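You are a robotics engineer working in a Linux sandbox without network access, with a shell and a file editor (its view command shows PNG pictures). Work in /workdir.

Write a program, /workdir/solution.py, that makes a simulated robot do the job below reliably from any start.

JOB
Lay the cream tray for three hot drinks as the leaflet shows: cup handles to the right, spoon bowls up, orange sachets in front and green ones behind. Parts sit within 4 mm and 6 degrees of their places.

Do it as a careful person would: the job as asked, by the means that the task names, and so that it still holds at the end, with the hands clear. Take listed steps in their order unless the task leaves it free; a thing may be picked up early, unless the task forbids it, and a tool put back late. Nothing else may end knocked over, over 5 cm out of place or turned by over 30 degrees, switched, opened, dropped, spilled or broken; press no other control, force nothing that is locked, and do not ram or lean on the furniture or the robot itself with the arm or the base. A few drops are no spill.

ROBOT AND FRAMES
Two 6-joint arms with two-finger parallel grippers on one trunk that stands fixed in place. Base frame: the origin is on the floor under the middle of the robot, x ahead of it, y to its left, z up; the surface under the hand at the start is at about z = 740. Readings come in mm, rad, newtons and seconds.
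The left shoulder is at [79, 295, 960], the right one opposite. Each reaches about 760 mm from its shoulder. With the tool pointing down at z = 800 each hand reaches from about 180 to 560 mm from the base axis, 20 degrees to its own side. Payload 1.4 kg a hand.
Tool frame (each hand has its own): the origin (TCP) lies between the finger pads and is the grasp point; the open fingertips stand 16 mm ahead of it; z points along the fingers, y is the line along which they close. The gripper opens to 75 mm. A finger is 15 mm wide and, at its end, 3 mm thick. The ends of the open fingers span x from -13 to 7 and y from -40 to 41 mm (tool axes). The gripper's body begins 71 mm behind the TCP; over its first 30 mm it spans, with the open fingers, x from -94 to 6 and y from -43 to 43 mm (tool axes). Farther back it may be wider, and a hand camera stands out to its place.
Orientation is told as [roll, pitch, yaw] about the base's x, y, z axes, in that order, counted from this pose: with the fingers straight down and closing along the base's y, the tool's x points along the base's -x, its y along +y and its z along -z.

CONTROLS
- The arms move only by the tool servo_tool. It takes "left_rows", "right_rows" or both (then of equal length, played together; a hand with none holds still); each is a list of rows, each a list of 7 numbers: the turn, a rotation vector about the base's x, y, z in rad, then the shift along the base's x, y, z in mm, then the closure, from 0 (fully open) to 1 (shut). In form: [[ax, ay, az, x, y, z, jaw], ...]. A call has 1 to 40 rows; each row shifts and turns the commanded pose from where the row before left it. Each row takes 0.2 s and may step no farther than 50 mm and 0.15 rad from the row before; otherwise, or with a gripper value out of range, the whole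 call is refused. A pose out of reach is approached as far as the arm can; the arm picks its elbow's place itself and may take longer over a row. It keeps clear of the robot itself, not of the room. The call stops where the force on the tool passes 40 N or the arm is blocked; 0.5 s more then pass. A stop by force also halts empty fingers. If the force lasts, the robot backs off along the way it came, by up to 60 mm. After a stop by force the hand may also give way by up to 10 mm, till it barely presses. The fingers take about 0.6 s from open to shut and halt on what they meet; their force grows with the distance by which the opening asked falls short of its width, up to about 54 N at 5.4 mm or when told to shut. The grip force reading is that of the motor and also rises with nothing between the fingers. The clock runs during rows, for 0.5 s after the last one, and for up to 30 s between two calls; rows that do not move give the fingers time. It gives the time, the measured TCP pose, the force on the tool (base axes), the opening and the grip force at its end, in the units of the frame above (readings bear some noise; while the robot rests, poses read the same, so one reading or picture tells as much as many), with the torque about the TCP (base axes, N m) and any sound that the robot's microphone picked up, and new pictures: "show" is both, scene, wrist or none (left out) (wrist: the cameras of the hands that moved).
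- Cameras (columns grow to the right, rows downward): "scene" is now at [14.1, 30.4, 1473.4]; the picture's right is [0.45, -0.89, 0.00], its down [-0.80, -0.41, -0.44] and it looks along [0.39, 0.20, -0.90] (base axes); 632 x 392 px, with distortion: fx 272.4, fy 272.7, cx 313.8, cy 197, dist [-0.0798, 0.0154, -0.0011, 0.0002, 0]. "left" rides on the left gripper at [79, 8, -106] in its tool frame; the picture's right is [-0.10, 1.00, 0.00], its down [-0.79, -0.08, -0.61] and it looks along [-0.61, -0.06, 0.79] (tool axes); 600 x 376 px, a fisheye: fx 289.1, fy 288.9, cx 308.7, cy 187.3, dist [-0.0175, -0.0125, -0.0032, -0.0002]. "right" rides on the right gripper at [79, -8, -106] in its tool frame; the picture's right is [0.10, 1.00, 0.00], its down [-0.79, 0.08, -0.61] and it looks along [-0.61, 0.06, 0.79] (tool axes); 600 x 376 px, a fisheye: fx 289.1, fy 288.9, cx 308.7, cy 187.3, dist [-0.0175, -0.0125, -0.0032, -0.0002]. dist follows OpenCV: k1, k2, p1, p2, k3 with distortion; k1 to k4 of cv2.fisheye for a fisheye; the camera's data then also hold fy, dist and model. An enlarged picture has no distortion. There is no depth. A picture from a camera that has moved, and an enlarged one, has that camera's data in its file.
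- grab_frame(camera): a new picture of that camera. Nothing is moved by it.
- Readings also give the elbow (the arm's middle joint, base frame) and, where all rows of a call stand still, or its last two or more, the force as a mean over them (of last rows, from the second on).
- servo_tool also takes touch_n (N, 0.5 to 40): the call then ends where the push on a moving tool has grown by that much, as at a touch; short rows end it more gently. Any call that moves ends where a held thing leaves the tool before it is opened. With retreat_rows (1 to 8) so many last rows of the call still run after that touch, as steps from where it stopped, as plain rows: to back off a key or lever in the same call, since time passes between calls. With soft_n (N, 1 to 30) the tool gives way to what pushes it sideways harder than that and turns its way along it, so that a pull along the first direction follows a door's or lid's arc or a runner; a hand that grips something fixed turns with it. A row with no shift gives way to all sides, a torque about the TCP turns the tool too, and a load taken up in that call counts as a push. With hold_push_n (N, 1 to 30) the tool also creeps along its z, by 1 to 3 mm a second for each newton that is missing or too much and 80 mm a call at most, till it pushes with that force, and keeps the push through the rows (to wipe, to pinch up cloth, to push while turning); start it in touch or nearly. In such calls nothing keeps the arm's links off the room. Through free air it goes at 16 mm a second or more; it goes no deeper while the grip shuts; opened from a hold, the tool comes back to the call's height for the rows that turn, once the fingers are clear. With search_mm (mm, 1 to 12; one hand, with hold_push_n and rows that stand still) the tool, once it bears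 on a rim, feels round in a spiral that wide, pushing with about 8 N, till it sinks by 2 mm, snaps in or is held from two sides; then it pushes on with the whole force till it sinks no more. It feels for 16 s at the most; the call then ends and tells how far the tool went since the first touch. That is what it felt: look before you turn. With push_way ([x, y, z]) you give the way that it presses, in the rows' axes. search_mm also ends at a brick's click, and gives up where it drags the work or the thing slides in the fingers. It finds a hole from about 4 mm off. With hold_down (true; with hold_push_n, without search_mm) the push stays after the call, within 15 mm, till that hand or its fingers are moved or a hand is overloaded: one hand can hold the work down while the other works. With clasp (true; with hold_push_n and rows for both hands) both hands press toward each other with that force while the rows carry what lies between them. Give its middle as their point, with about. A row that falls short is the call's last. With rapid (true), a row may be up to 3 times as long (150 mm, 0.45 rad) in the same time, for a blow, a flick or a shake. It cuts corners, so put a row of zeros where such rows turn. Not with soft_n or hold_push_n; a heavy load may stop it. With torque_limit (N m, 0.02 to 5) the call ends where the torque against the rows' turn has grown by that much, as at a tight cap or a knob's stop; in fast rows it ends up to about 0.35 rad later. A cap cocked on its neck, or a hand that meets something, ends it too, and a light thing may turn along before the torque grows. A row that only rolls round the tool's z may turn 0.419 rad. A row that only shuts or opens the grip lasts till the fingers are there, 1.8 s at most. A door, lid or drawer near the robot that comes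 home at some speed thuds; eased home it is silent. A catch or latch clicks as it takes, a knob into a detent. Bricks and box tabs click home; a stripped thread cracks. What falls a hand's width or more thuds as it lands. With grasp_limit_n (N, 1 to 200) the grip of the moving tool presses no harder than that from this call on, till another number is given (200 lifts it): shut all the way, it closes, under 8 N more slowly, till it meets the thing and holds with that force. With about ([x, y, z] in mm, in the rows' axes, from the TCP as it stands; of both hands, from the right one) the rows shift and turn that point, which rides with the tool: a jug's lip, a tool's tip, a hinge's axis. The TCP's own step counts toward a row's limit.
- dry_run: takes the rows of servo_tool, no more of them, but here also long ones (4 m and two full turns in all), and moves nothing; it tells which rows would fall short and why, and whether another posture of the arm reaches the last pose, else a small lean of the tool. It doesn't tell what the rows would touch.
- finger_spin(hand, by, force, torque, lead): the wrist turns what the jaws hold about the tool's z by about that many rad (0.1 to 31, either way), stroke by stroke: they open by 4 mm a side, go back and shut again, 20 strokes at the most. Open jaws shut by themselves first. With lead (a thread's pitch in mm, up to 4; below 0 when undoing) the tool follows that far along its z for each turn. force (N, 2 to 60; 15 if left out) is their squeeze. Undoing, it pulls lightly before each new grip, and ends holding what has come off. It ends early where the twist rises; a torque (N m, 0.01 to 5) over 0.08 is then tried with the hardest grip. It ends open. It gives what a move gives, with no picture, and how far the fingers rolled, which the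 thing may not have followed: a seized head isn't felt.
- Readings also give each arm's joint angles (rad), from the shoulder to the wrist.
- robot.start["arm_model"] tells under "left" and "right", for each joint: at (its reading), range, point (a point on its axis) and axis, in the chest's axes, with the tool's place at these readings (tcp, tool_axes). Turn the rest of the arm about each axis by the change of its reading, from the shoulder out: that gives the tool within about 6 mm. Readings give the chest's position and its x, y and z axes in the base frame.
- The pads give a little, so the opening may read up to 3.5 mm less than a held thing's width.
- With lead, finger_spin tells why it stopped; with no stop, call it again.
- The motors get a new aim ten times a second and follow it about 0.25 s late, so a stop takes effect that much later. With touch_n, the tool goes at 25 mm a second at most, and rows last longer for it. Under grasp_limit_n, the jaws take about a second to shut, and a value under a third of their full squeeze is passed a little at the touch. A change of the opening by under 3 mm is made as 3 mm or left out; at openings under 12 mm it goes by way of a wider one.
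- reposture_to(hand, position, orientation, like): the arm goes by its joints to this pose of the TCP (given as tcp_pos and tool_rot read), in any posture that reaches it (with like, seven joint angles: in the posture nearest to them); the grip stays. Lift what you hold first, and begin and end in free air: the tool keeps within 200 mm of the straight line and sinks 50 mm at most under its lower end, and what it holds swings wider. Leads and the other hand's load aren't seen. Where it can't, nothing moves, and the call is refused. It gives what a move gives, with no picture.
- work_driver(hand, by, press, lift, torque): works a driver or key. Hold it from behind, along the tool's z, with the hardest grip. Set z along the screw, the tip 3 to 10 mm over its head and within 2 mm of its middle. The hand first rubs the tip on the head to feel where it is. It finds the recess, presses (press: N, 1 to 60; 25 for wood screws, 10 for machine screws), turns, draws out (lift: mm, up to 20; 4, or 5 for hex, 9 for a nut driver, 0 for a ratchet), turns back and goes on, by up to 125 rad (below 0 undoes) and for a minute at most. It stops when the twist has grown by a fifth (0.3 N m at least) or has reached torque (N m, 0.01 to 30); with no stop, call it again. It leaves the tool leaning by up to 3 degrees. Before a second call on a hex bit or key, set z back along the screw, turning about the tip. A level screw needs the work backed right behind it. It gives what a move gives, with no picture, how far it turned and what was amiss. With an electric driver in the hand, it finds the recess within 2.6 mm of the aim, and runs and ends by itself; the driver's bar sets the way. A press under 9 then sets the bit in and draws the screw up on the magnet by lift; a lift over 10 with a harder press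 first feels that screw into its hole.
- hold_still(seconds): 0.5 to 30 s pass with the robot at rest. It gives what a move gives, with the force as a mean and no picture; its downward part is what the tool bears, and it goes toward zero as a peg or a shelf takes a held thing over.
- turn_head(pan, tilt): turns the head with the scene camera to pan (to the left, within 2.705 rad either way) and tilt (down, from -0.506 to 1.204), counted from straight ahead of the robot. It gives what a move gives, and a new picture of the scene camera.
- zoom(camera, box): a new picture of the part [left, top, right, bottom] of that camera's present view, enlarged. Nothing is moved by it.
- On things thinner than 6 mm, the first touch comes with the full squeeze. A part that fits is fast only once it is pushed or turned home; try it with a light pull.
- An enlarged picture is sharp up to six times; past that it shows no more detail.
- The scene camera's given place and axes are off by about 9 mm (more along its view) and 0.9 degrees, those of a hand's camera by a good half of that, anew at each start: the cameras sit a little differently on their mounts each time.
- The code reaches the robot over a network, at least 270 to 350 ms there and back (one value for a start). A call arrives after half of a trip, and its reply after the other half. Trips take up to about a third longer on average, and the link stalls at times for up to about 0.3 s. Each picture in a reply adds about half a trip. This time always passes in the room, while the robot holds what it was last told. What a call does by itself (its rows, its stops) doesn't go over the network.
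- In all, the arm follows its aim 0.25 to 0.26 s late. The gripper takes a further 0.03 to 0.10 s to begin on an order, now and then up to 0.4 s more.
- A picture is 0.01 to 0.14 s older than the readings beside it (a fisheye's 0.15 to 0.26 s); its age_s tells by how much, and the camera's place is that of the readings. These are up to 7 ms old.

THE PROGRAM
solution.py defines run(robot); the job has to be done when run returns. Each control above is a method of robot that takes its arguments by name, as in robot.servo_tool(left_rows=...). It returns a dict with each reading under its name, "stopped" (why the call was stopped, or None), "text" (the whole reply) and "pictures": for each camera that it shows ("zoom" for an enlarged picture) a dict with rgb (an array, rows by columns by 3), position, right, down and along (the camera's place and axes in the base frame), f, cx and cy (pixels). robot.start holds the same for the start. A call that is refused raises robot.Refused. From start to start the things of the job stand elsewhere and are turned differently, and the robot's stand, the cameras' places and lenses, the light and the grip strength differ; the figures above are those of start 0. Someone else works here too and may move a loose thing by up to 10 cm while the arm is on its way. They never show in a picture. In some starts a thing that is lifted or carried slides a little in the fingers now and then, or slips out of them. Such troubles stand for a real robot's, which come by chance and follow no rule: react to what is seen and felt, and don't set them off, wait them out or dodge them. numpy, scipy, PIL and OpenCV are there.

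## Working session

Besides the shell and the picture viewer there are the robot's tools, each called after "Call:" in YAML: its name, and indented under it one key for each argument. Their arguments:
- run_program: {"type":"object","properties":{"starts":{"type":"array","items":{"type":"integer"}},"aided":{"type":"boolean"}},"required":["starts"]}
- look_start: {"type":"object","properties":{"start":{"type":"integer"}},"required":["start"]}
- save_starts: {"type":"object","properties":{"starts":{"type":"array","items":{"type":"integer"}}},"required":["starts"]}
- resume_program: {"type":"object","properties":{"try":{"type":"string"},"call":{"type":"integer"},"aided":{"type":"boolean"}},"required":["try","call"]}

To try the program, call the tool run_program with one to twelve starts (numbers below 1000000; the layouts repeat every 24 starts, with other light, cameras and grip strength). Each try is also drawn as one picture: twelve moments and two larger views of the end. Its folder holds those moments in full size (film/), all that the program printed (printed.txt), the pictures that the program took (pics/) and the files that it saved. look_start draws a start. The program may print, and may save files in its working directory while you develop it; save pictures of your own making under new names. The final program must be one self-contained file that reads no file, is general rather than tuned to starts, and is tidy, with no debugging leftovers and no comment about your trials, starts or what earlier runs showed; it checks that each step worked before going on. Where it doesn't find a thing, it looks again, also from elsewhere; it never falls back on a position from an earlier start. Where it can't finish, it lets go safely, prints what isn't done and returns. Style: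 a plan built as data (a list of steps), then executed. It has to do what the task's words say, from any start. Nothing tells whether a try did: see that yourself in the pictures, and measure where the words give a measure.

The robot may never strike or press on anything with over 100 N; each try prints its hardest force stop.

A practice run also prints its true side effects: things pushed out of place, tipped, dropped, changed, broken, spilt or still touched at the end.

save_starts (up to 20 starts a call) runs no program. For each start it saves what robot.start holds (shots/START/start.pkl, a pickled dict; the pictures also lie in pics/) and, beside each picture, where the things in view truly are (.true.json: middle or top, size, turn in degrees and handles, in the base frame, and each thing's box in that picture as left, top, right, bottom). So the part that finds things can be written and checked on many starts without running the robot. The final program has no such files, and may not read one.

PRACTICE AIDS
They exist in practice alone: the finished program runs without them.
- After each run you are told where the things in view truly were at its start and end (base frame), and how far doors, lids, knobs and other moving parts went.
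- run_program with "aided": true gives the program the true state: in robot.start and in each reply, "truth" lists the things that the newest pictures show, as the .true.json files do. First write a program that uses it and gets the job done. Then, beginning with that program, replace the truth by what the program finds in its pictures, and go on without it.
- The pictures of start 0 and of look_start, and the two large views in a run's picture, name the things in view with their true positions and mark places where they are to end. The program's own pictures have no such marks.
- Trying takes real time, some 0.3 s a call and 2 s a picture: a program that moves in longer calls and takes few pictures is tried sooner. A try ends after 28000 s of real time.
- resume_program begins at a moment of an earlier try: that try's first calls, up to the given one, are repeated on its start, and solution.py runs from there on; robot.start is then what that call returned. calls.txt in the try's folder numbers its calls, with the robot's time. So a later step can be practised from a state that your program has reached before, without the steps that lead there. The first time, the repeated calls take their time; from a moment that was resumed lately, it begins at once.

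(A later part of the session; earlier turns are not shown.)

```bash
cd /workdir; cat src/a_geom.py src/b_arm.py
```

```text
from collections import Counter, defaultdict
from dataclasses import dataclass, replace
from heapq import heappop, heappush
from itertools import product

import cv2
import numpy as np
from scipy.linalg import block_diag
from scipy.ndimage import maximum_filter
from scipy.spatial.distance import cdist
from scipy.spatial.transform import Rotation

# ------------------------------------------------------------------ geometry
# Poses are 4 x 4 matrices, lengths are in mm.

X, Y, Z = np.eye(3)
DEG = np.pi / 180


def unit(v):
    v = np.asarray(v, float)
    return v / np.maximum(np.linalg.norm(v, axis=-1, keepdims=True), 1e-9)


def pose(position=(0, 0, 0), rotation=None):
    T = np.zeros(np.shape(position)[:-1] + (4, 4)) + np.eye(4)
    T[..., :3, 3] = position
    if rotation is not None:
        T[..., :3, :3] = rotation
    return T


def rotvec_matrix(v):
    return cv2.Rodrigues(np.asarray(v, float))[0]


def rotvec(R):
    return Rotation.from_matrix(R[:3, :3]).as_rotvec()


def shift(x=0.0, y=0.0, z=0.0):
    return pose((x, y, z))


def turn(axis, degrees):
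    return pose(rotation=rotvec_matrix(axis * degrees * DEG))


def inverse(T):
    return pose(-T[:3, :3].T @ T[:3, 3], T[:3, :3].T)


def apply(T, points):
    points = np.asarray(points, float)
    return points @ np.swapaxes(T[..., :3, :3], -1, -2) + (T[..., None, :3, 3] if points.ndim > 1 else T[..., :3, 3])


def nudged(T, delta):
    """T shifted by delta[:3] (mm) and turned about its own origin by delta[3:] (degrees), in outer axes."""
    return pose(T[:3, 3] + delta[:3], rotvec_matrix(np.asarray(delta[3:]) * DEG) @ T[:3, :3])


def difference(A, B):
    """The delta for which nudged(B, delta) is A."""
    return np.r_[A[:3, 3] - B[:3, 3], rotvec(A[:3, :3] @ B[:3, :3].T) / DEG]


def yaw_of(T):
    return np.arctan2(T[1, 0] - T[0, 1], T[0, 0] + T[1, 1]) / DEG


def tilt_of(T):
    return np.arccos(np.clip(T[2, 2], -1, 1)) / DEG


def wrap(degrees, period=360.0):
    return (degrees + period / 2) % period - period / 2


def upright(x, y, z, yaw=0.0):
    return shift(x, y, z) @ turn(Z, yaw)


def norm(v):
    return float(np.linalg.norm(v))

def note(*words):
    pass

def record(*things):
    pass


# ------------------------------------------------------------------ arm kinematics

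DOWN = pose(rotation=np.diag([-1.0, 1.0, -1.0]))
LIMITS = np.array([[-2.3, 2.3], [-1.45, 1.97], [0.5, 2.95], [-1.46, 1.46], [0.3, 2.84], [-1.98, 1.98]])
UPPER_ARM, FOREARM, FOREARM_BEND, WRIST_LINK = 264.0, np.hypot(60, 245), np.arctan2(60, 245), 74.0
WRIST_IN_TOOL = np.array([-44.0, 0.0, -166.3])

LINK_MASSES = ((1, (80, 0, 1090), 1.2), (2, (50, 0, 1350), 1.0), (3, (0, 0, 1520), 0.45), (4, (20, -10, 1543), 0.4),
               (5, (25, -80, 1543), 0.7))
ARM_SPHERES = {0: [(70, 0, 930, 55)],
               1: [(80, 0, z, 48) for z in range(970, 1230, 42)],
               2: [(70, 0, 1240, 52), (25, 0, 1280, 45)] + [(20, 0, z, 40) for z in range(1315, 1480, 38)],
               3: [(-5, 0, 1505, 36), (-35, 0, 1543, 38)],
               4: [(20, 0, 1543, 38)]}


def hand_spheres(width, side):
    """Spheres (x, y, z, radius) that fill the gripper and its camera, in the tool frame."""
    balls = []
    for z, back, thickness in ((14, -6, 3), (9, -10, 4), (3, -15, 5.2), (-4, -21, 6.2), (-12, -29, 7.6), (-21, -37, 11),
                               (-31, -46, 15), (-42, -62, 20), (-56, -92, 23.5)):
        r = thickness / 2
        for x in np.linspace(back + r, 6.3 - r, int(np.ceil((6.3 - back) / max(5, thickness))) + (z < -25)):
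            balls += [(x, s * (width / 2 + r), z, r) for s in (1, -1)]
    balls += [(x, y, -76, 15) for x in np.linspace(-82, -7, 5) for y in np.linspace(-29, 29, 4)]
    balls += [(-44, 0, z, 31) for z in (-103, -130)] + [(-82, 0, -98, 16)]
    balls += [(x, 0, -119, 11) for x in range(-5, 70, 16)] + [(83, 8 * side, -119, 24)]
    return np.array(balls, float)


def moved_spheres(T, spheres):
    centres = apply(T, spheres[:, :3])
    return np.concatenate([centres, np.broadcast_to(spheres[:, 3:], centres[..., :1].shape)], -1)


class Chain:
    """Forward and closed-form inverse kinematics of one arm; side is 1 for the left one, -1 for the right."""

    def __init__(self, side):
        self.side = side
        self.points = np.array([[60, 0, 919], [80, 0, 960], [80, 0, 1224], [20, 0, 1469], [20, 0, 1543],
                                [20, 0, 1543]]) + 300.0 * side * Y
        self.axes = np.array([-side * Z, Y, Y, Y, -side * X, Y])
        self.generators = [np.cross(np.eye(3), axis) for axis in self.axes]
        self.rest = pose((64, 133.7 * side, 1543), np.array([X, -side * Z, side * Y]))

    def links(self, q):
        """The motion of each link from its place at zero angles, for angles (..., 6)."""
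        T, moves = np.eye(4), []
        for i, (point, K) in enumerate(zip(self.points, self.generators)):
            angle = np.asarray(q)[..., i, None, None]
            R = np.eye(3) + np.sin(angle) * K + (1 - np.cos(angle)) * (K @ K)
            T = T @ pose(point - R @ point, R)
            moves.append(T)
        return moves

    def tool(self, q):
        return self.links(q)[-1] @ self.rest

    def spheres(self, q):
        """Spheres (x, y, z, radius) that fill the arm up to the wrist."""
        moves = self.links(q)
        return np.concatenate([moved_spheres(moves[link], np.array(balls, float) + [0, 300 * self.side, 0, 0])
                               for link, balls in ARM_SPHERES.items()], -2)

    def weight_torques(self, q):
        moves, torques = self.links(q), np.zeros(np.shape(q))
        for link, centre, mass in LINK_MASSES:
            at = apply(moves[link], np.multiply(centre, [1, self.side, 1]) + 300 * self.side * Y)
            for j in range(1, link + 1):
                lever, axis = (at - apply(moves[j], self.points[j])) / 1000, moves[j][..., :3, :3] @ self.axes[j]
                torques[..., j] += 9.81 * mass * (axis[..., 1] * lever[..., 0] - axis[..., 0] * lever[..., 1])
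        return torques

    def joints(self, T):
        """Joint angles for tool poses (..., 4, 4); for one out of reach the elbow is straight."""
        R, s = T[..., :3, :3], self.side
        wrist = T[..., :3, 3] + R @ WRIST_IN_TOOL - [60, 300 * s, 960]
        heading = np.arctan2(wrist[..., 1], wrist[..., 0])
        out = np.stack([np.cos(heading), np.sin(heading), 0 * heading], -1)
        across = np.cross(Z, out)
        z = R[..., 2]
        z_out = (z * out).sum(-1)
        pitch = np.arctan2(z_out, z[..., 2]) % (2 * np.pi)
        yaw = np.arctan2(np.hypot(z_out, z[..., 2]), -s * (z * across).sum(-1))
        r = (wrist * out).sum(-1) - 20 - WRIST_LINK * np.sin(pitch)
        h = wrist[..., 2] - WRIST_LINK * np.cos(pitch)
        span = np.hypot(r, h)
        bend = np.arccos(np.clip((span ** 2 - UPPER_ARM ** 2 - FOREARM ** 2) / (2 * UPPER_ARM * FOREARM), -1, 1))
        shoulder = np.arctan2(r, h) - np.arctan2(FOREARM * np.sin(bend), UPPER_ARM + FOREARM * np.cos(bend))
        elbow = bend + FOREARM_BEND
        x0 = np.cos(pitch)[..., None] * out - np.sin(pitch)[..., None] * Z
        roll = -s * np.arctan2((R[..., 0] * np.cross(z, x0)).sum(-1), (R[..., 0] * x0).sum(-1))
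        return np.stack([-s * heading, shoulder, elbow, pitch - shoulder - elbow, yaw, roll], -1)


# The readings come from the motors. What lies between them and the true hand is estimated from the hand camera:
# joint offsets, place of the arm's base, camera mount, sag under weight, backlash, and a rest that fades with motion.
OFFSET, BASE, MOUNT, SAG, BACKLASH, REST = (slice(6 * i, 6 * i + 6) for i in range(6))
ERROR_MEAN = np.r_[np.zeros(18), 0, 0.02, 0.09, 0.35, 0.3, 0, -.09, -.05, 0, -.05, -.11, -.12, np.zeros(6)]
REST_SPREAD = np.array([0.7, 0.7, 0.6, 0.12, 0.12, 0.14])
ERROR_SPREAD = np.r_[1.0, 1.2, 1.2, 2.5, 2.0, 2.5, 12, 12, 5, 0.6, 0.7, 0.8, 5, 5, 5, 0.2, 0.15, 0.2,
                     1e-3, 0.05, 0.08, 0.25, 0.4, 0.1, np.full(6, 0.04), REST_SPREAD]
FULL_OPENING = 75.0
PARKED = {"left": np.array([-1.7, .25, 1.55, 1.34, 1.57, 0]), "right": np.array([-1.2, .25, 1.55, 1.34, 1.57, 0])}


class Trouble(Exception):
    """Something did not go as planned."""


class Arm:
    """One arm: its readings, the estimate of where its hand truly is, and its motions."""

    def __init__(self, robot, name):
        self.robot, self.name = robot, name
        self.side = 1 if name == "left" else -1
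        self.chain = Chain(self.side)
        s = self.side
        self.drawn_mount = pose((79.5, 8 * s, -106), Rotation.from_matrix(
            np.array([[-.098 * s, .995, 0], [-.788, -.078 * s, -.611], [-.608, -.06 * s, .792]]).T).as_matrix())
        self.errors, self.covariance = ERROR_MEAN.copy(), np.diag(ERROR_SPREAD ** 2)
        self.q, self.play = None, np.zeros(6)
        self.held = self.held_width = self.grip = self.first_grip = None
        self.read(robot.start)
        self.command = self.reading.copy()
        self.closure = float(np.clip(1 - self.width / FULL_OPENING, 0, 1))

    def read(self, reply):
        name = self.name
        rotation = Rotation.from_euler("xyz", reply[name + "_tool_rot"]).as_matrix()
        self.reading = pose(reply[name + "_tcp_pos"], rotation) @ DOWN
        self.width = float(reply[name + "_grip_width"])
        self.force = np.array(reply[name + "_wrist_force"], float)
        q = np.delete(np.array(reply[name + "_joint angles"], float), 2)
        if self.q is not None:
            self.play = np.clip(self.play + (q - self.q) / 0.004, -1, 1)
            keep = np.ones(len(self.errors))
            keep[REST] = np.exp(-norm(q - self.q) / 0.6)
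            self.errors *= keep
            self.covariance *= np.outer(keep, keep)
            self.covariance[REST, REST] += np.diag((1 - keep[REST] ** 2) * REST_SPREAD ** 2)
        self.q = q
        self.update()

    def update(self):
        self.tool = self.true_pose(self.errors, self.chain.weight_torques(self.q))
        if self.held:
            self.held.pose = self.tool @ self.grip

    def base(self, errors):
        foot = shift(60, 300 * self.side, 960)
        return nudged(foot, errors[BASE]) @ inverse(foot)

    def bending(self, errors, torques):
        return DEG * (errors[OFFSET] + errors[SAG] * torques + errors[BACKLASH] * self.play)

    def true_pose(self, errors, torques):
        T = self.base(errors) @ self.chain.tool(self.q + self.bending(errors, torques))
        return nudged(T @ inverse(self.chain.tool(self.q)) @ self.reading, errors[REST])

    def angles(self, T):
        """The angles that the motors read when the tool truly is at these poses."""
        q = self.chain.joints(inverse(self.base(self.errors)) @ T)
        return q - self.bending(self.errors, self.chain.weight_torques(q))

    def tool_at(self, q):
        return self.base(self.errors) @ self.chain.tool(q + self.bending(self.errors, self.chain.weight_torques(q)))

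    @property
    def mount(self):
        return nudged(self.drawn_mount, self.errors[MOUNT])

    @property
    def parked(self):
        return norm(self.q - PARKED[self.name]) < 0.2

    def spheres(self, tool=None):
        """Spheres that fill the arm and the hand as they stand."""
        tool = self.tool if tool is None else tool
        return np.vstack([self.chain.spheres(self.chain.joints(tool)),
                          moved_spheres(tool, hand_spheres(self.width, self.side))])

    def as_read(self, target):
        """The pose that the motors read when the tool truly is at the target."""
        return self.chain.tool(self.angles(nudged(target, -self.errors[REST])))

    def camera_belief(self):
        """The camera's estimated pose, and how it depends on the error parameters."""
        torques = self.chain.weight_torques(self.q)

        def camera(e):
            return self.true_pose(e, torques) @ nudged(self.drawn_mount, e[MOUNT])
        C = camera(self.errors)
        steps = 0.01 * np.eye(len(self.errors))
        return C, np.array([difference(camera(self.errors + d), C) / 0.01 for d in steps]).T

    def learn(self, jacobian, mean, covariance):
        """Take in what a fit found about a quantity that depends on the error parameters as the jacobian tells."""
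        before = jacobian @ self.covariance @ jacobian.T
        gain = self.covariance @ jacobian.T @ np.linalg.inv(before)
        self.errors = self.errors + gain @ mean
        self.covariance = self.covariance - gain @ (before - covariance) @ gain.T
        self.update()

    def check_grip(self):
        """Fingers that have shut farther than the held thing allows have lost it."""
        if self.held and self.closure == 1 and self.width < self.held_width - max(1.7, self.held_width / 6):
            thing, self.held = self.held, None
            thing.lose()
            self.command = self.reading.copy()
            raise Trouble(f"the {thing.name} slipped from the {self.name} hand")

    def play_rows(self, commands, rest=1, **options):
        """Lead the commanded pose through these poses, one row each."""
        commands = list(commands)
        commands += [commands[-1] if commands else self.command] * rest
        for first in range(0, len(commands), 40):
            rows = []
            for T in commands[first:first + 40]:
                d = difference(T, self.command)
                rows.append([float(v) for v in (*d[3:] * DEG, *d[:3], self.closure)])
                self.command = T
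            reply = self.robot.servo_tool(**{self.name + "_rows": rows}, **options)
            self.read(reply)
            self.check_grip()
            short = [v for k, v in reply.items() if k.startswith(self.name + " hand") and isinstance(v, str)]
            if reply["stopped"] or short:
                self.command = self.reading.copy()
                raise Trouble(f"the {self.name} arm stopped: {reply['stopped'] or short[0]}")
        return reply

    def follow(self, poses, pace, rest=1, **options):
        """Lead the commanded pose along these poses at up to pace mm a row, easing in and out."""
        poses = [self.command, *poses]
        gaps = [difference(b, a) for a, b in zip(poses, poses[1:])]
        turns = np.abs(np.diff(self.chain.joints(np.array(poses)), axis=0)).max(1)
        lengths = [max(norm(d[:3]), 6 * norm(d[3:]), 200 * a, 1e-6) for d, a in zip(gaps, turns)]
        marks, speeds = np.r_[0, np.cumsum(lengths)], np.zeros(0)
        while speeds.sum() * pace < marks[-1]:
            rising = np.arange(len(speeds) + 1) + 1
            speeds = np.minimum(1, np.minimum(rising, rising[::-1]) / 3)
        commands = []
        for s in np.cumsum(speeds) / speeds.sum() * marks[-1]:
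            i = min(np.searchsorted(marks, s) - 1, len(gaps) - 1)
            commands.append(nudged(poses[i], gaps[i] * (s - marks[i]) / lengths[i]))
        self.play_rows(commands, rest, **options)

    def swing(self, postures, pace=36.0):
        """Go through these angles of the motors, all joints together."""
        postures = [self.chain.joints(self.command), *postures]
        self.follow(self.chain.tool(np.vstack([np.linspace(a, b, 13)[1:] for a, b in zip(postures, postures[1:])])), pace)

    def miss(self, target, point=(0, 0, 0)):
        """What this point of the tool still lacks of its place when the tool is at the target."""
        return difference(target @ shift(*point), self.tool @ shift(*point))

    def step(self, target, pace=10.0):
        """The soft joints trail their command: move and turn it on by what the tool still lacks of the target."""
        self.follow([nudged(self.command, difference(self.as_read(target), self.as_read(self.tool)))], pace)

    def creep(self, target, start, end, stride, point=(0, 0, 0), gain=(0.6, 0.6, 0.6)):
        """Follow target(s) from start to end in short steps, each of which makes up for part of the point's miss.

        The turn is left alone: the wrist's joints stick and slip when they are told to make small moves.
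        """
        marks = np.linspace(start, end, max(int(np.ceil(abs(end - start) / stride)), 1) + 1)
        for a, b in zip(marks, marks[1:]):
            move = difference(target(b), target(a)) + np.r_[gain * self.miss(target(a), point)[:3], 0, 0, 0]
            self.follow([nudged(self.command, move)], max(6.0, stride))

    def settle(self, target, point=(0, 0, 0), within=0.7):
        for _ in range(4):
            if norm(self.miss(target, point)[:3] * [1, 1, 0.5]) > within:
                self.creep(lambda _: target, 0, 0, 1, point)

    def open_to(self, width, rise=0.0):
        self.closure = float(np.clip(1 - width / FULL_OPENING, 0, 1))
        if abs(self.width - width) > 2:
            self.play_rows([self.command, shift(z=rise) @ self.command], 1)

    def squeeze(self, newtons):
        self.closure = 1.0
        self.play_rows([], 5, grasp_limit_n=newtons)
```

```bash
cd /workdir; cat src/c_view.py
```

```text
# ------------------------------------------------------------------ pictures and edge fitting

class View:
    """One picture with its lens, the pose of its camera, and the arm that carries the camera, if one does."""

    def __init__(self, picture, camera=None, arm=None):
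        self.rgb = np.asarray(picture["rgb"], np.float32)
        self.height, self.width = self.rgb.shape[:2]
        axes = np.array([picture["right"], picture["down"], picture["along"]], float).T
        self.pose = pose(picture["position"], Rotation.from_matrix(axes).as_matrix()) if camera is None else camera
        self.arm, self.gradients = arm, {}
        self.focal = np.array([picture["f"], picture.get("fy", picture["f"])], float)
        self.centre = np.array([picture["cx"], picture["cy"]], float) - 0.5
        self.fisheye = picture.get("model") == "fisheye"
        self.dist = np.asarray(picture.get("dist", np.zeros(5)), float)

    def project(self, P):
        """Camera coordinates to pixels; what lies out of the lens's field gets far-off pixels."""
        k, xy, z = self.dist, P[..., :2], P[..., 2:]
        if self.fisheye:
            r = np.maximum(np.hypot(xy[..., :1], xy[..., 1:]), 1e-9)
            t = np.minimum(np.arctan2(r, z), 1.5)
            t2 = t * t
            xy = xy / r * t * (1 + t2 * (k[0] + t2 * (k[1] + t2 * (k[2] + t2 * k[3]))))
        else:
            xy = xy / np.maximum(z, 1.0)
        if k.any() and not self.fisheye:
            r2 = np.minimum((xy * xy).sum(-1, keepdims=True), 3.0)
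            x, y = xy[..., :1], xy[..., 1:]
            skew = np.concatenate([2 * k[2] * x * y + k[3] * (r2 + 2 * x * x),
                                   k[2] * (r2 + 2 * y * y) + 2 * k[3] * x * y], -1)
            xy = xy * (1 + r2 * (k[0] + r2 * k[1])) + skew
        return xy * self.focal + self.centre

    def pixels(self, points):
        return self.project(apply(inverse(self.pose), points))

    def rays(self, pixels):
        """Pixels to unit directions in camera coordinates."""
        pixels = np.asarray(pixels, float)
        guess = (pixels - self.centre) / self.focal
        for _ in range(12):
            r = np.maximum(np.linalg.norm(guess, axis=-1, keepdims=True), 1e-9)
            d = (np.concatenate([guess / r * np.sin(r), np.cos(r)], -1) if self.fisheye
                 else np.concatenate([guess, np.ones_like(r)], -1))
            guess = guess + (pixels - self.project(100 * d)) / self.focal
        return unit(d)

    def sample(self, pixels, image=None):
        uv = np.asarray(pixels, np.float32)
        flat = uv.reshape(-1, 2)
        padded = np.pad(flat, ((0, -len(flat) % 256), (0, 0))).reshape(-1, 256, 2)
        out = cv2.remap(self.rgb if image is None else image, padded, None, cv2.INTER_LINEAR,
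                        borderMode=cv2.BORDER_REPLICATE)
        return out.reshape(-1, *out.shape[2:])[:len(flat)].reshape(*uv.shape[:-1], *out.shape[2:])

    def gradient(self, kind, blur):
        """For each pixel the way in which an edge of this kind would face outward; its length tends to 1."""
        if (kind, blur) not in self.gradients:
            image = cv2.GaussianBlur(self.rgb, (0, 0), blur) + 10
            light = image.sum(-1, keepdims=True)
            if kind in (ANY, WHITE):
                planes = np.log(image) / 2
            elif kind in (DARK, BLACK, BRIGHT):
                planes = np.log(light) / (-2 if kind == BRIGHT else 2)
            else:
                planes = -(image @ HUES[kind])[..., None] / light
            g = np.stack(np.gradient(planes, axis=(1, 0)), -1) * 3 * blur
            length = np.linalg.norm(g, axis=-1, keepdims=True)
            strongest = length.argmax(2)[:, :, None]
            self.gradients[kind, blur] = np.take_along_axis(g / (0.05 + length), strongest, 2)[:, :, 0].astype(np.float32)
        return self.gradients[kind, blur]

    def shows(self, pixels, border=3):
        u, v = pixels[..., 0], pixels[..., 1]
        inside = (u >= border) & (u < self.width - border) & (v >= border) & (v < self.height - border)
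        return inside & (np.hypot(u - self.centre[0], v - self.centre[1]) < self.focal[0]) if self.fisheye else inside


# What changes across an edge, from its inner to its outer side: anything, the brightness, or the thing's colour.
ANY, DARK, BRIGHT, WHITE, BLACK, RED, GREEN, BLUE, YELLOW, ORANGE, PURPLE = range(11)
COLOURS = {"white": WHITE, "black": BLACK, "red": RED, "green": GREEN, "blue": BLUE, "yellow": YELLOW,
           "orange": ORANGE, "purple": PURPLE}
HUES = np.array([[0, 0, 0]] * 5 + [[1, -.5, -.5], [-.7, 1, -.3], [-.9, -.1, 1], [.75, .25, -1], [1, -.15, -.85],
                                   [.15, -1, .85]], np.float32)


def colour_share(rgb, kind):
    """The share of these samples, which are scaled so that white is about 1, that show the colour."""
    light = rgb.mean(-1)
    chroma = (rgb - light[..., None]) / (3 * light[..., None] + 0.15)
    strength = np.linalg.norm(chroma, axis=-1)
    if kind == WHITE:
        return np.mean((strength < 0.06) & (light > 0.2), -1)
    if kind == BLACK:
        return np.mean((strength < 0.06) & (light < 0.33), -1)
    return np.mean((strength > 0.05) & (chroma @ unit(HUES[kind]) > 0.85 * strength), -1)


@dataclass
class Edges:
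    """Points on a model's edges, with their tangents, outward directions, kinds and weights."""
    at: np.ndarray
    along: np.ndarray
    out: np.ndarray
    kind: np.ndarray
    weight: np.ndarray

    @staticmethod
    def of(at, along, out, kind, weight=1.0):
        n = len(at)
        return Edges(at, np.broadcast_to(along, (n, 3)), np.broadcast_to(out, (n, 3)),
                     np.broadcast_to(kind, n), np.broadcast_to(weight, n).astype(float))

    @staticmethod
    def join(parts):
        return Edges(*(np.concatenate([getattr(p, name) for p in parts]) for name in Edges.__annotations__))

    def __len__(self):
        return len(self.at)

    def __getitem__(self, chosen):
        return Edges(*(getattr(self, name)[chosen] for name in Edges.__annotations__))

    def thinned(self, count):
        return self[np.unique(np.linspace(0, len(self) - 1, count).astype(int))]

    def moved(self, T):
        R = T[:3, :3].T
        return Edges(apply(T, self.at), self.along @ R, self.out @ R, self.kind, self.weight)


def edge_pixels(view, edges):
    """Pixels and outward unit normals of edges given in the base frame."""
    uv = view.pixels(edges.at)
    tangent = unit(view.pixels(edges.at + 0.3 * edges.along) - uv)
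    normal = tangent[:, ::-1] * [1, -1]
    side = ((view.pixels(edges.at + 0.3 * edges.out) - uv) * normal).sum(1)
    return uv, normal * np.where(side < 0, -1, 1)[:, None]


def edge_strength(inner, outer, kind):
    """How well the colours (edges, samples, 3) on the two sides suit each kind of edge; 0.1 is a plain one."""
    light_in, light_out = inner.sum(-1) + 30, outer.sum(-1) + 30
    hue, kind = HUES[kind][:, None], kind[:, None]
    tint = (inner * hue).sum(-1) / light_in - (outer * hue).sum(-1) / light_out
    rise = (light_out - light_in) / (light_in + light_out)
    change = np.abs(outer - inner).sum(-1) / (light_in + light_out)
    return np.select([(kind == ANY) | (kind == WHITE), (kind == DARK) | (kind == BLACK), kind == BRIGHT],
                     [change, rise, -rise], tint + 0.2 * change)


def find_edges(view, uv, normal, kind, reach):
    """Offset along each normal of the likeliest edge within reach (pixels), and its strength."""
    step = 0.5
    count = int(np.ceil(reach / step)) + 3
    offsets = np.arange(-count, count + 1) * step
    line = uv[:, None] + offsets[:, None] * normal[:, None]
    across = normal[:, None, ::-1] * [1, -1]
    profile = sum(view.sample(line + s * across) for s in (-1.5, -.5, .5, 1.5)) / 4
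    strength = edge_strength(profile[:, :-4], profile[:, 4:], kind)
    slope = np.linalg.norm(profile[:, 4:] - profile[:, :-4], axis=-1)
    offsets = offsets[2:-2]
    peak = (slope[:, 1:-1] >= slope[:, :-2]) & (slope[:, 1:-1] > slope[:, 2:])
    merit = np.sqrt(np.maximum(strength[:, 1:-1], 0)) * peak * np.exp(-0.5 * (offsets[1:-1] / reach) ** 2)
    best = merit.argmax(1) + 1
    rows = np.arange(len(uv))
    a, b, c = slope[rows, best - 1], slope[rows, best], slope[rows, best + 1]
    fine = np.clip(0.5 * (a - c) / np.minimum(a - 2 * b + c, -1e-6), -.5, .5)
    return offsets[best] + fine * step, np.where(merit.max(1) > 0, strength[rows, best], 0)


def edge_merit(view, uv, normal, kind, blur):
    """How well edges would suit the picture at the pixels (edges, trials, 2): a change across and none along."""
    merit = np.zeros(uv.shape[:2])
    for k in np.unique(kind):
        g, n = view.sample(uv[kind == k], view.gradient(k, blur)), normal[kind == k, None]
        across = g[..., 0] * n[..., 0] + g[..., 1] * n[..., 1]
        along = g[..., 0] * n[..., 1] - g[..., 1] * n[..., 0]
        merit[kind == k] = (np.abs(across) if k in (ANY, WHITE) else across) - 0.8 * np.abs(along)
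    return merit


def best_shift(view, edges, reach):
    """The shift in the picture, within reach (pixels), that brings the edges best onto the picture's."""
    if len(edges) < 8:
        return np.zeros(2)
    edges = edges.thinned(200)
    uv, normal = edge_pixels(view, edges)
    axis = np.arange(-reach, reach + 0.1, 1.5)
    shifts = np.stack(np.meshgrid(axis, axis), -1).reshape(-1, 2)
    at = uv[:, None] + shifts
    merit = edges.weight @ (edge_merit(view, at, normal, edges.kind, 1.2) * view.shows(at, 0))
    return shifts[(merit * (1 - 0.15 * (shifts ** 2).sum(1) / reach ** 2)).argmax()]


@dataclass
class Fit:
    x: np.ndarray
    covariance: np.ndarray
    tally: dict

    def seen(self, thing):
        """How many edge points of the thing should be in view."""
        return self.tally[thing][1]

    def support(self, thing):
        """The share of them that the pictures bear out."""
        return self.tally[thing][0] / max(self.seen(thing), 10)


NEAR, WIDE, VERY_WIDE = (4, 2.5, 1.5), (9, 6, 4, 2.5, 1.5), (14, 12, 9, 6, 4, 2.5, 1.5)


def fit_edges(pairs, outline, assume, prior, reaches, start=None):
    """Find the parameters for which the things' outlines lie on the edges in the views.

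    `pairs` are (view, thing); `outline(view, thing)` gives the visible edges in the thing's frame; `assume(x)` sets
    the poses of views and things for parameters x, whose prior has zero mean and this covariance.
    """
    stiffness = np.linalg.inv(prior)
    x = np.zeros(len(prior)) if start is None else np.array(start, float)
    for reach in reaches:
        probes = []
        for step in 0.01 * np.eye(len(x)):
            assume(x + step)
            probes.append([inverse(view.pose) @ thing.pose for view, thing in pairs])
        assume(x)
        rows, gaps, weights, owners = [np.zeros((0, len(x)))], [[]], [[]], [[]]
        for i, (view, thing) in enumerate(pairs):
            edges = outline(view, thing)
            if len(edges):
                uv, normal = edge_pixels(view, edges.moved(thing.pose))
                gap, strength = find_edges(view, uv, normal, edges.kind, reach)
                moved = view.project(apply(np.array([probe[i] for probe in probes]), edges.at))
                rows.append(((moved - uv) * normal).sum(-1).T / 0.01)
                gaps.append(gap)
                weights.append(edges.weight * np.clip((strength - 0.012) / 0.05, 0, 1))
                owners.append(np.full(len(edges), i))
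        J, gap, weight, owner = np.vstack(rows), *map(np.concatenate, (gaps, weights, owners))
        dx = np.zeros(len(x))
        for scale in reach * np.array([1, .7, .5, .35, .35]):
            w = weight / (1 + ((gap - J @ dx) / scale) ** 2) ** 2 / (1.0 + 0.25 * reach) ** 2
            information = J.T @ (J * w[:, None]) + stiffness
            dx = np.linalg.solve(information, J.T @ (w * gap) - stiffness @ x)
        x = x + dx
    assume(x)
    good = (np.abs(gap - J @ dx) < 1.2) & (weight > 0.12)
    tally = {thing: np.zeros(2) for _, thing in pairs}
    for i, (_, thing) in enumerate(pairs):
        tally[thing] += good[owner == i].sum(), (owner == i).sum()
    return Fit(x, np.linalg.inv(information), tally)
```

```bash
cd /workdir; cat src/d_shapes.py
```

```text
# ------------------------------------------------------------------ shapes
# Each shape has its origin under the middle of its foot, with z up.

TABLE, MAT = 740.0, 749.0
FINGERTIP = 15.5


@dataclass(eq=False)
class Solid:
    """A box, or a cylinder about its z axis."""
    frame: np.ndarray
    half: np.ndarray
    round: bool = False

    def moved(self, T):
        return Solid(T @ self.frame, self.half, self.round)

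    def distance(self, points):
        p = np.abs(apply(inverse(self.frame), points))
        d = p - self.half
        if self.round:
            d = np.stack([np.hypot(p[..., 0], p[..., 1]) - self.half[0], d[..., 2]], -1)
        return np.linalg.norm(np.maximum(d, 0), axis=-1) + np.minimum(d.max(-1), 0)

    def hides(self, points, eye, margin=0.0):
        local, half = inverse(self.frame), self.half + margin
        p = apply(local, points)
        d = apply(local, eye) - p + 1e-7
        near, far = np.sort([(-half - p) / d, (half - p) / d], axis=0)
        near, far = near.max(-1), far.min(-1)
        if self.round:
            length = (d[:, :2] ** 2).sum(1)
            middle = -(p * d)[:, :2].sum(1) / length
            chord = np.sqrt(np.maximum(middle ** 2 - ((p[:, :2] ** 2).sum(1) - half[0] ** 2) / length, 0))
            near, far = np.maximum(near, middle - chord), np.minimum(far, middle + chord)
        return (far > near) & (far > 0) & (near < 1)

    def skin(self):
        """Points all over the surface."""
        axes = [np.linspace(-h, h, int(h / 7) + 2) for h in self.half]
        if self.round:
            points = np.vstack([circle(self.half[0], z, int(self.half[0] / 2) + 6)[0] for z in axes[2]])
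        else:
            points = np.array(list(product(*axes)))
        return apply(self.frame, points)


def block(x, y, half_x, half_y, bottom, top):
    return Solid(shift(x, y, (bottom + top) / 2), np.array([half_x, half_y, (top - bottom) / 2]))


def drum(radius, bottom, top, x=0.0, y=0.0):
    return Solid(shift(x, y, (bottom + top) / 2), np.array([radius, radius, (top - bottom) / 2]), True)


def facing(eye, at, normal):
    """Cosine between a surface's normal and the way to the eye."""
    return (unit(eye - at) * normal).sum(-1)


def circle(radius, z, count):
    """Points, tangents and radial directions of a level circle."""
    a = np.linspace(0, 2 * np.pi, count, endpoint=False)
    radial = np.c_[np.cos(a), np.sin(a), np.zeros(count)]
    return radius * radial + z * Z, radial[:, [1, 0, 2]] * [-1, 1, 0], radial


def ring(radius, z, way, kind, weight=1.0, count=40):
    at, along, radial = circle(radius, z, count)
    return Edges.of(at, along, way * radial, kind, weight)


def segment(a, b, out, kind, weight=1.0, count=8):
    a, b = np.asarray(a, float), np.asarray(b, float)
    return Edges.of(a + ((np.arange(count) + 0.5) / count)[:, None] * (b - a), unit(b - a), out, kind, weight)


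def rectangle(centre, half, z):
    """The four sides of a level rectangle: both ends, the outward direction and the half length."""
    for out, along, a, b in ((X, Y, *half), (-X, Y, *half), (Y, X, *half[::-1]), (-Y, X, *half[::-1])):
        middle = np.array([*centre, z]) + out * a
        yield middle - along * b, middle + along * b, out, b


def turned_outline(profile, eye, kind, count=48):
    """The silhouette of a convex turned body, whose profile (radius, z) runs from bottom to top."""
    profile = np.array(profile, float)
    slopes = [(0, -1)] + [unit([dz, -dr]) for dr, dz in np.diff(profile, axis=0)] + [(0, 1)]
    parts = []
    for (radius, z), below, above in zip(profile, slopes, slopes[1:]):
        at, along, radial = circle(radius, z, count)
        first, second = (n[0] * radial + n[1] * Z for n in (below, above))
        parts.append(Edges.of(at, along, unit(first + second), kind)[facing(eye, at, first) * facing(eye, at, second) < 0])
    for (r0, z0), (r1, z1) in zip(profile, profile[1:]):
        cosine = (r0 + (r1 - r0) / (z1 - z0) * (eye[2] - z0)) / max(norm(eye[:2]), 1e-6)
        for way in (1, -1) if abs(cosine) < 1 else ():
            angle = np.arctan2(eye[1], eye[0]) + way * np.arccos(cosine)
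            out = np.array([np.cos(angle), np.sin(angle), 0])
            steps = int((z1 - z0) / 5 * np.sqrt(1 - unit(eye - z0 * Z)[2] ** 2)) + 1
            parts.append(segment(r0 * out + z0 * Z, r1 * out + z1 * Z, out, kind, 1, steps))
    return Edges.join(parts)


def hull_outline(points, eye, kind, spacing):
    """The silhouette of the convex hull of these points."""
    sight = unit(points.mean(0) - eye)
    plane = np.linalg.svd(sight[None])[2][1:]
    flat = (points - eye) @ plane.T / ((points - eye) @ sight)[:, None] * norm(points.mean(0) - eye)
    order = cv2.convexHull(flat.astype(np.float32), returnPoints=False).ravel()
    order = np.r_[order, order[0]]
    marks = np.r_[0, np.cumsum(np.linalg.norm(np.diff(flat[order], axis=0), axis=1))]
    s = np.linspace(0, marks[-1], int(marks[-1] / spacing) + 4, endpoint=False)
    at, before, after = (np.array([np.interp(s + d, marks[:-1], c, period=marks[-1]) for c in points[order[:-1]].T]).T
                         for d in (0, -0.5, 0.5))
    out = unit(np.cross(after - before, sight))
    return Edges.of(at, unit(after - before), out * np.sign((out * (at - points.mean(0))).sum(1, keepdims=True)), kind)


def near_side(edges, eye):
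    return edges[facing(eye, edges.at, unit(edges.at * [1, 1, 0])) > 0.1]


def band_outline(inner, outer, bottom, top, eye, kind, count=32):
    """The outer and inner silhouettes of a low ring."""
    parts = []
    for radius, way in ((outer, 1), (inner, -1)):
        at, along, radial = circle(radius, bottom, count)
        away = facing(eye, at, way * radial) < 0
        parts.append(Edges.of(at + np.outer(away, Z) * (top - bottom), along, way * radial, kind, np.where(away, 1, .5)))
    return Edges.join(parts)


def block_outline(half, bottom, top, eye, kind):
    """The top edges of a block, and the lower and upright ones of its silhouette."""
    parts = []
    for a, b, out, length in rectangle((0, 0), half, top):
        parts.append(segment(a, b, out, kind, 1, int(length / 5)))
        if facing(eye, a, out) > 0.1:
            parts.append(segment(a + (bottom - top) * Z, b + (bottom - top) * Z, out, kind, 0.3, int(length / 10)))
    for sx, sy in product((1, -1), repeat=2):
        corner = np.array([sx * half[0], sy * half[1], 0])
        if facing(eye, corner, sx * X) * facing(eye, corner, sy * Y) < 0:
            parts.append(segment(corner, corner + top * Z, unit([sx, sy, 0]), kind, 1, 5))
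    return Edges.join(parts)


def slot_places(x, y):
    """The six slots of a sachet rack, from the front to the back, left before right."""
    return [(x + 27.0 * row, y + 35.0 * column) for row in (-1, 0, 1) for column in (1, -1)]


def slot_edges(x, y, half, z, kind):
    return Edges.join([segment(a, b, -out, kind, 1, 7 if length > 20 else 2) for centre in slot_places(x, y)
                       for a, b, out, length in rectangle(centre, half, z)])


def pinch(azimuth, lean):
    """A tool that closes level. Its camera looks toward the azimuth, and its fingers lean that way."""
    return turn(Z, azimuth) @ turn(Y, -lean) @ DOWN


def tip_at(point, tool):
    """The tool, so turned, with the middle between its fingertips at the point."""
    return pose(point) @ tool @ shift(z=-FINGERTIP)


def rim_grasps(inner, outer, height, depth, flare, leans):
    """Grasps with one finger on each side of a round wall, which flares outward by so many degrees."""
    corners = np.array([(-46, 0, -31), (-15, 0, 3), (-5.5, 0, FINGERTIP), (6.5, 0, FINGERTIP), (6.5, 0, -31)])
    finger, grasps = np.vstack([np.linspace(a, b, 50) for a, b in zip(corners, corners[1:])]), []
    for way, lean in product((90, -90), leans):
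        outline = apply(pinch(0, lean), finger)
        lowest = outline[:, 2].min()
        deep = next(d for d in np.arange(depth, 0, -0.5) if np.ptp(outline[outline[:, 2] < lowest + d, 0]) < 28)
        chord = outline[outline[:, 2] < lowest + deep, 0]
        radius = (outer + np.sqrt(inner ** 2 - np.ptp(chord) ** 2 / 4)) / 2
        wall = shift(radius, 0, height) @ turn(Y, flare) @ turn(Z, way)
        grasps.append(wall @ shift(-(chord.min() + chord.max()) / 2, 0, -deep - lowest) @ pinch(0, lean))
    return grasps


def all_round(grasps):
    return [turn(Z, azimuth) @ grasp for grasp in grasps for azimuth in range(0, 360, 15)]


class Shape:
    solids = []
    grasps = []             # tool poses in its frame
    width, gap, squeeze = 0.0, 0.0, 0.0         # where it is gripped; how far the fingers open; newtons
    depth = 0.0             # how far the fingers go along it
    lift = 35.0             # how far it has to be lifted to be clear of all that stands round it
    wall = 0.0              # how far a thing that stands in it has to be lifted at least
    rise = 0.0              # how far the hand goes up as it lets go, to keep its lower finger clear
    lean = 0.0              # how far it is leaned toward the robot on its way up or down, to spare the arm's reach
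    awkwardness = 0.0       # the cost of each grasp as such
    full = False            # whether it would spill
    play = (1.0, 0.5, 1.2, 0.8, 1.2, 1.0)       # how far it may shift and turn in the fingers, in tool axes
    period = 0.0            # the turn after which it looks the same again; 0 if it is round
    rests = [[shift(z=-3)], [shift(z=-5) @ turn(axis, 15) for axis in (X, -X, Y, -Y)]]    # looked for in these, in turn
    samples = 50            # how many edge points that takes
    tips = True             # whether it is small enough to stand tilted on the mat's edge
    flat = False            # whether it is thin: it lies flat between the fingers, and may lean where it stands
    slim = False            # whether the fingers come and go along their own length, and it can pass from hand to hand
    twists = (0,)           # the angles by which the closing fingers can turn it where it stands
    drift = (0.4, 0.4, 0.3, 0.2, 0.2, 0.8)      # how far a fitted pose is still doubted at the next look

    def __init__(self):
        self.skin = np.vstack([solid.skin() for solid in self.solids])
        self.middle = (self.skin.min(0) + self.skin.max(0)) / 2 * Z
        self.grasps = np.array(self.grasps)
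        self.radius = np.linalg.norm(self.skin - self.middle, axis=1).max()

    def body(self, eye, colour):
        raise NotImplementedError

    def turnable(self, grasps):
        """Which of these grasps can twist it."""
        return np.zeros(len(grasps), bool)

    def marks(self, eye, colour):
        """The edges that tell the turn of a round body."""
        return None

    def edges(self, eye, colour):
        return Edges.join([part for part in (self.body(eye, colour), self.marks(eye, colour)) if part is not None])


class Furniture(Shape):
    """The large things that stand level and are not carried."""
    rests = [[turn(Z, yaw) for yaw in yaws] for yaws in ((-5, 0, 5), (-20, -15, -10, 10, 15, 20))]
    period, tips, drift = 180.0, False, (0.5, 0.5, 0.2, 0.05, 0.05, 0.3)


class Tray(Furniture):
    FLOOR = 4.6
    SAUCER_RINGS = {"red": (-61.7, 128.0), "green": (-61.7, 0.0), "blue": (-61.7, -128.0)}
    HOLDER_RING = (72.3, 148.7)
    JAR_RINGS = {"white": (75.3, -92.15), "yellow": (75.3, -158.15)}
    RINGS = ([(*at, 32.5, 35.5, 2.1) for at in SAUCER_RINGS.values()] + [(*HOLDER_RING, 37.6, 40.2, 6.2)]
             + [(*at, 28.6, 31.4, 6.1) for at in JAR_RINGS.values()])
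    RACK, RACK_HALF, RACK_TOP = (72.3, 21.0), (43.8, 71.9), 38.0
    rests, samples = [[turn(Z, yaw) for yaw in yaws] for yaws in ((-3, 0, 3), (-12, -9, -6, 6, 9, 12))], 90

    def __init__(self):
        self.rack = block(*self.RACK, *self.RACK_HALF, 0, self.RACK_TOP)
        self.solids = ([self.rack, block(0, 0, 129.6, 199.8, -5, self.FLOOR - 1)]
                       + [block(127.1 * s, 0, 2.5, 199.8, 0, 19.7) for s in (1, -1)]
                       + [block(0, 197.3 * s, 129.6, 2.5, 0, 19.7) for s in (1, -1)]
                       + [drum(outer, 0, self.FLOOR + height, x, y) for x, y, _, outer, height in self.RINGS])
        super().__init__()

    def body(self, eye, colour):
        parts = [slot_edges(*self.RACK, (7.55, 32.5), self.RACK_TOP, BRIGHT)]
        for x, y, inner, outer, height in self.RINGS:
            parts.append(band_outline(inner, outer, self.FLOOR, self.FLOOR + height, eye - [x, y, 0], DARK).moved(shift(x, y)))
        for a, b, out, _ in rectangle(self.RACK, self.RACK_HALF, self.RACK_TOP):
            front = facing(eye, a, out) > 0
            drop = (self.FLOOR - self.RACK_TOP) * Z * front
            parts.append(segment(a + drop, b + drop, out, DARK, .5 if front else 1, 16))
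        for a, b, out, _ in rectangle((0, 0), (127.6, 197.8), 17.7):
            rim = segment(0.93 * a + 0.07 * b, 0.07 * a + 0.93 * b, out, BRIGHT, 0.7, 30)
            bulge = unit(np.cross(rim.along, eye - rim.at))
            rim.at = rim.at + 2.0 * bulge * np.sign(bulge @ out)[:, None]
            parts.append(rim[facing(eye, rim.at, out) < 0.05])
        edges = Edges.join(parts)
        return edges[~self.rack.hides(edges.at, eye, -0.5)]


class SachetBox(Furniture):
    FLOOR, TOP = 4.0, 37.8
    solids = [block(0, 0, 44.1, 71.8, 0, TOP)]

    def body(self, eye, colour):
        return Edges.join([block_outline((44.1, 71.8), 1.8, self.TOP, eye, colour),
                           slot_edges(0, 0, (7.94, 32.65), self.TOP, ANY)])


class FullSachetBox(SachetBox):
    """The box as it looks with all six sachets in it."""
    samples = 90

    def body(self, eye, colour):
        places = [shift(x, y, self.FLOOR) for x, y in slot_places(0, 0)]
        edges = Edges.join([super().body(eye, colour)]
                           + [SACHET.body(apply(inverse(T), eye), ANY).moved(T) for T in places])
        blocks = self.solids + [SACHET.solids[0].moved(T) for T in places]
        return edges[~np.any([solid.hides(edges.at + 6 * unit(eye - edges.at), eye) for solid in blocks], axis=0)]


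class SpoonStand(Furniture):
    FLOOR, TOP, HOLES = 4.0, 45.5, (-42.0, 0.0, 42.0)
    solids = [block(0, 0, 60.2, 16.9, 0, TOP)]

    def body(self, eye, colour):
        return Edges.join([block_outline((60.2, 16.9), 0.5, self.TOP, eye, ANY)]
                          + [ring(5.55, self.TOP, 1, DARK, 1, 10).moved(shift(x)) for x in self.HOLES])


class Leaflet(Furniture):
    SHEET = turn(Y, 28)
    solids = [block(12, 0, 16, 213, 0, 300).moved(SHEET), block(85, 0, 70, 213, 0, 100)]
    rests = [[upright(0, 0, TABLE - MAT, yaw) for yaw in range(-21, 22, 3)]]

    def body(self, eye, colour):
        sides = [segment(a, b, out, BRIGHT if out[0] else ANY, 1, 20)
                 for a, b, out, _ in rectangle((148.5, 0), (148.5, 210), 0)]
        return Edges.join(sides).moved(self.SHEET @ turn(Y, -90))


class Sachet(Shape):
    HEIGHT = 82.0
    solids = [block(0, 0, 3.5, 30, 0, HEIGHT)]
    grasps = [turn(Z, way) @ shift(offset, 0, height) @ pinch(0, lean) for way in (90, -90)
              for lean in range(-60, 71, 5) for offset, height in ((0, 69), (-11, 70), (11, 70), (-18, 72))]
    width, gap, squeeze, depth, lift, lean = 7.0, 17.0, 10.0, 30.0, 92.0, 12.0
    awkwardness = np.array([(grasp[1, 3] / 14) ** 2 for grasp in grasps])
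    play, drift = (1.5, 0.2, 1.5, 0.3, 2.0, 0.4), (0.4, 0.4, 0.1, 0.2, 0.4, 0.4)
    period, flat = 180.0, True

    def body(self, eye, colour):
        face, openness = np.sign(eye[0]) * 3.0, abs(unit(eye - 49 * Z)[0])
        parts = [segment((0, -28, 82.5), (0, 28, 82.5), Z, colour, 1, 14), segment((0, -28, 0), (0, 28, 0), -Z, ANY, 0.5, 10)]
        z = np.arange(2.0, 82.0, 4.0)
        for s in (1, -1):
            at = np.c_[0 * z, s * (27.8 + 2.2 * (z / 41 - 1) ** 2), z]
            parts.append(Edges.of(at, Z, s * Y, np.where(z > 49, colour, ANY), np.where(z > 49, 1, 0.5)))
        parts += [segment((face, -16, 49.3), (face, 16, 49.3), -Z, colour, 0.5, 8),
                  ring(9.5, 0, 1, colour, 0.5, 12).moved(shift(face, 0, 36.3) @ turn(Y, 90))]
        return Edges.join(parts)[:None if openness > 0.25 else 0]       # edge on, its bulge hides its seams


class Spoon(Shape):
    """The hollow of its bowl faces along -x."""
    HEIGHT = 122.0
    BOWL = np.vstack([(x, 0, 105) + circle(size, 0, 32)[0][:, [2, 0, 1]] * (0, 11.5, 17)
                      for x, size in ((-2.3, 1), (-1.2, 1), (1.0, 0.72), (2.4, 0.3))])
    HANDLE = np.array([(x, s * y, z) for x, s in product((-1.6, 1.6), (1, -1))
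                       for y, z in ((2.0, 0), (4.0, 2), (4.8, 6), (4.5, 40), (2.7, 89))])
    solids = [block(0, 0, 2, 5, 0, 88), block(0, 0, 3, 11.5, 88, HEIGHT)]
    width, gap, squeeze, depth, lift, lean = 5.0, 16.0, 15.0, 22.0, 52.0, 7.0
    play, drift = (1.5, 0.5, 1.5, 1.0, 3.0, 2.0), (0.4, 0.4, 0.1, 0.6, 0.6, 2.0)
    period, flat, slim, twists = 360.0, True, True, (0, 15, -15, 30, -30)

    def __init__(self):
        def grasps(ways, heights, leans):
            return [turn(Z, way) @ tip_at((8 * np.sin(lean * DEG), 0, height - 8 * np.cos(lean * DEG)), pinch(0, lean))
                    for way, height, lean in product(ways, heights, leans)]
        hand = hand_spheres(3.2, 0)
        on_handle = grasps((90, -90, 0, 180), (58, 66, 74), (-105, -90, -75, -60, -50, -40, 75, 90, 105))
        self.grasps = grasps((90, -90), [106], range(-90, 91, 10)) + [
            grasp for grasp in on_handle if (cdist(self.BOWL, apply(grasp, hand[:, :3])) - hand[:, 3]).min() > 3]
        super().__init__()

    def turnable(self, grasps):
        return (np.abs(grasps[:, 0, 1]) > 0.9) & (grasps[:, 2, 3] < 88)

    def body(self, eye, colour):
        bowl, handle = hull_outline(self.BOWL, eye, ANY, 3.0), hull_outline(self.HANDLE, eye, ANY, 4.0)
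        behind_bowl = block(0, 0, 2.3, 9, 89, 120).hides(handle.at, eye)
        return Edges.join([bowl[bowl.at[:, 2] > 89], handle[(handle.at[:, 2] < 87) & ~behind_bowl]])


class Holder(Shape):
    FLOOR, HEIGHT, TUBE_TOP = 3.0, 72.0, 55.8
    TUBES = [turn(Z, azimuth) @ shift(19.0) for azimuth in (0, -120, 120)]
    solids = [drum(36, 0, HEIGHT)]
    grasps = all_round(rim_grasps(32.8, 36, HEIGHT, 12, 0, range(-20, 71, 10)))
    width, gap, squeeze, depth, wall = 5.5, 18.0, 25.0, 13.0, 82.0
    period, drift = 120.0, (0.4, 0.4, 0.3, 0.2, 0.2, 2.0)

    def body(self, eye, colour):
        rim = band_outline(32.8, 36, 68, 72, eye, DARK, 48)
        return Edges.join([near_side(ring(35.2, 1, 1, colour), eye), turned_outline([(35.3, 1), (35.3, 10)], eye, colour, 0),
                           turned_outline([(35.0, 10), (35.0, 66)], eye, colour, 0),
                           rim[(rim.weight == 1) | (facing(eye, rim.at, unit(rim.at * [1, 1, 0])) < 0.2)]])

    def marks(self, eye, colour):
        parts = []
        for tube in self.TUBES:
            near = apply(inverse(tube), eye)
            parts += [part.moved(tube) for part in (
                ring(9.4, self.TUBE_TOP, 1, ANY, 1, 28), near_side(ring(8.4, self.TUBE_TOP, -1, BRIGHT, 1, 28), near),
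                turned_outline([(9.4, 30), (9.4, self.TUBE_TOP)], near, DARK, 0))]
        edges = Edges.join(parts)
        mouth = edges.at + (eye - edges.at) * (self.HEIGHT - edges.at[:, 2:]) / (eye[2] - edges.at[:, 2:])
        behind = [drum(9.0, 0, self.TUBE_TOP - 0.5).moved(tube).hides(edges.at, eye) for tube in self.TUBES]
        return edges[(np.hypot(mouth[:, 0], mouth[:, 1]) < 32) & ~np.any(behind, axis=0)]


class Jar(Shape):
    HEIGHT = 50.5
    solids = [drum(27.15, 0, HEIGHT)]
    grasps = all_round([shift(z=37) @ pinch(0, lean) @ shift(z=-3) for lean in range(-20, 51, 10)])
    width, gap, squeeze, depth = 54.2, 67.0, 20.0, 28.0
    full = True

    def body(self, eye, colour):
        return Edges.join([turned_outline([(26.8, 1), (27.0, self.HEIGHT)], eye, colour),
                           near_side(ring(27.0, self.HEIGHT, 1, BRIGHT), eye), ring(23.4, self.HEIGHT, -1, BRIGHT)])


class Lid(Shape):
    SEAT, HEIGHT = 6.7, 31.0
    solids = [drum(27.2, 0, 14), drum(8, 14, HEIGHT)]
    grasps = all_round([tip_at((5 * np.sin(lean * DEG), 0, 17 + 5 * abs(np.sin(lean * DEG))), pinch(0, lean))
                        for lean in range(-20, 41, 10)])
    width, gap, squeeze, depth = 16.0, 32.0, 15.0, 15.0

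    def body(self, eye, colour):
        disc = ring(27.2, 9.8, 1, colour, 1, 48)
        disc.kind = np.where(facing(eye, disc.at, disc.out) > 0.3, BRIGHT, colour)
        return Edges.join([disc[~self.solids[1].hides(disc.at, eye, 1)], ring(6, 31, 1, ANY, 0.3, 12),
                           turned_outline([(8, 17), (8, 28)], eye, ANY, 0)])


class Saucer(Shape):
    WELL, HEIGHT = 4.7, 20.4
    solids = [drum(54.6, 12, HEIGHT), drum(45, 0, 12)]
    grasps = all_round([shift(54.6, 0, 19.4) @ turn(Y, 55) @ turn(Z, way) @ tip_at((-2.5 + 0.17 * lean, 0, -14 + 0.08 * lean), pinch(0, lean))
                        for way in (90, -90) for lean in (0, 12, 24)])
    width, gap, squeeze, depth, rise = 3.0, 12.5, 30.0, 14.0, 5.0

    def body(self, eye, colour):
        return turned_outline([(30, 1), (54.6, 18.9), (54.6, self.HEIGHT)], eye, colour, 72)


class Cup(Shape):
    HEIGHT = 52.7
    PROFILE = [(19.5, 0), (25, 8), (29.6, 15), (32.5, 25), (34.6, 38), (36.08, HEIGHT)]
    HANDLE = np.array([(36, 0, 44), (42, 0, 45.2), (48, 0, 45), (52.5, 0, 42.7), (55, 0, 39), (55.3, 0, 34.5), (54, 0, 30),
                       (47, 0, 25.5), (40, 0, 22.3), (34, 0, 19.8)], float)
    solids = [drum(36.1, 20, HEIGHT), drum(32, 0, 20), block(46, 0, 13, 3.5, 18, 49)]
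    grasps = [grasp for grasp in all_round(rim_grasps(32.6, 36.1, HEIGHT, 17, 5, range(-10, 51, 10))) if grasp[0, 3] < 18]
    width, gap, squeeze, depth = 5.5, 20.0, 30.0, 18.0
    period = 360.0

    def body(self, eye, colour):
        return Edges.join([turned_outline(self.PROFILE, eye, colour), ring(32.56, self.HEIGHT, -1, colour, 1, 48)])

    def marks(self, eye, colour):
        at = np.vstack([self.HANDLE[:-1] + share * np.diff(self.HANDLE, axis=0) for share in (0.25, 0.75)])
        along = unit(np.vstack([np.diff(self.HANDLE, axis=0)] * 2))
        out = unit(np.cross(along, eye - at))
        edges = Edges.join([Edges.of(at + 3.5 * way * out, along, way * out, colour) for way in (1, -1)])
        return edges[~drum(36.5, 15, self.HEIGHT).hides(edges.at, eye)]


class Fingers(Shape):
    """The outline of both fingers as the hand's camera sees it, in the tool frame."""

    def __init__(self, width):
        self.width = width

    def body(self, eye, colour):
        parts = []
        for s in (1, -1):
            def edge(a, b, out, count):
                return segment(*([x, s * (self.width / 2 + y), z] for x, y, z in (a, b)), out, DARK, 1, count)
            parts += [edge((6, 2.96, 13), (6, 7.5, -12.4), s * Y, 14), edge((6, 7.5, -12.4), (6, 23.4, -50.6), s * Y, 20),
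                      edge((6, 23.4, -53), (6, 23.4, -63), s * Y, 5), edge((6, .8, 14.3), (6, 2, 14.3), Z, 3)]
            if self.width > 35:
                parts += [edge((5, .23, 15), (-5, .23, 15), -s * Y, 5), edge((-6, .23, 14), (-15, -.1, 3), -s * Y, 6),
                          edge((-15, -.1, 3), (-46, 2, -31), -s * Y, 14)]
        return Edges.join(parts)


TRAY, BOX, FULL_BOX, STAND, LEAFLET = Tray(), SachetBox(), FullSachetBox(), SpoonStand(), Leaflet()
SACHET, SPOON, HOLDER, JAR, LID, SAUCER, CUP = Sachet(), Spoon(), Holder(), Jar(), Lid(), Saucer(), Cup()
```

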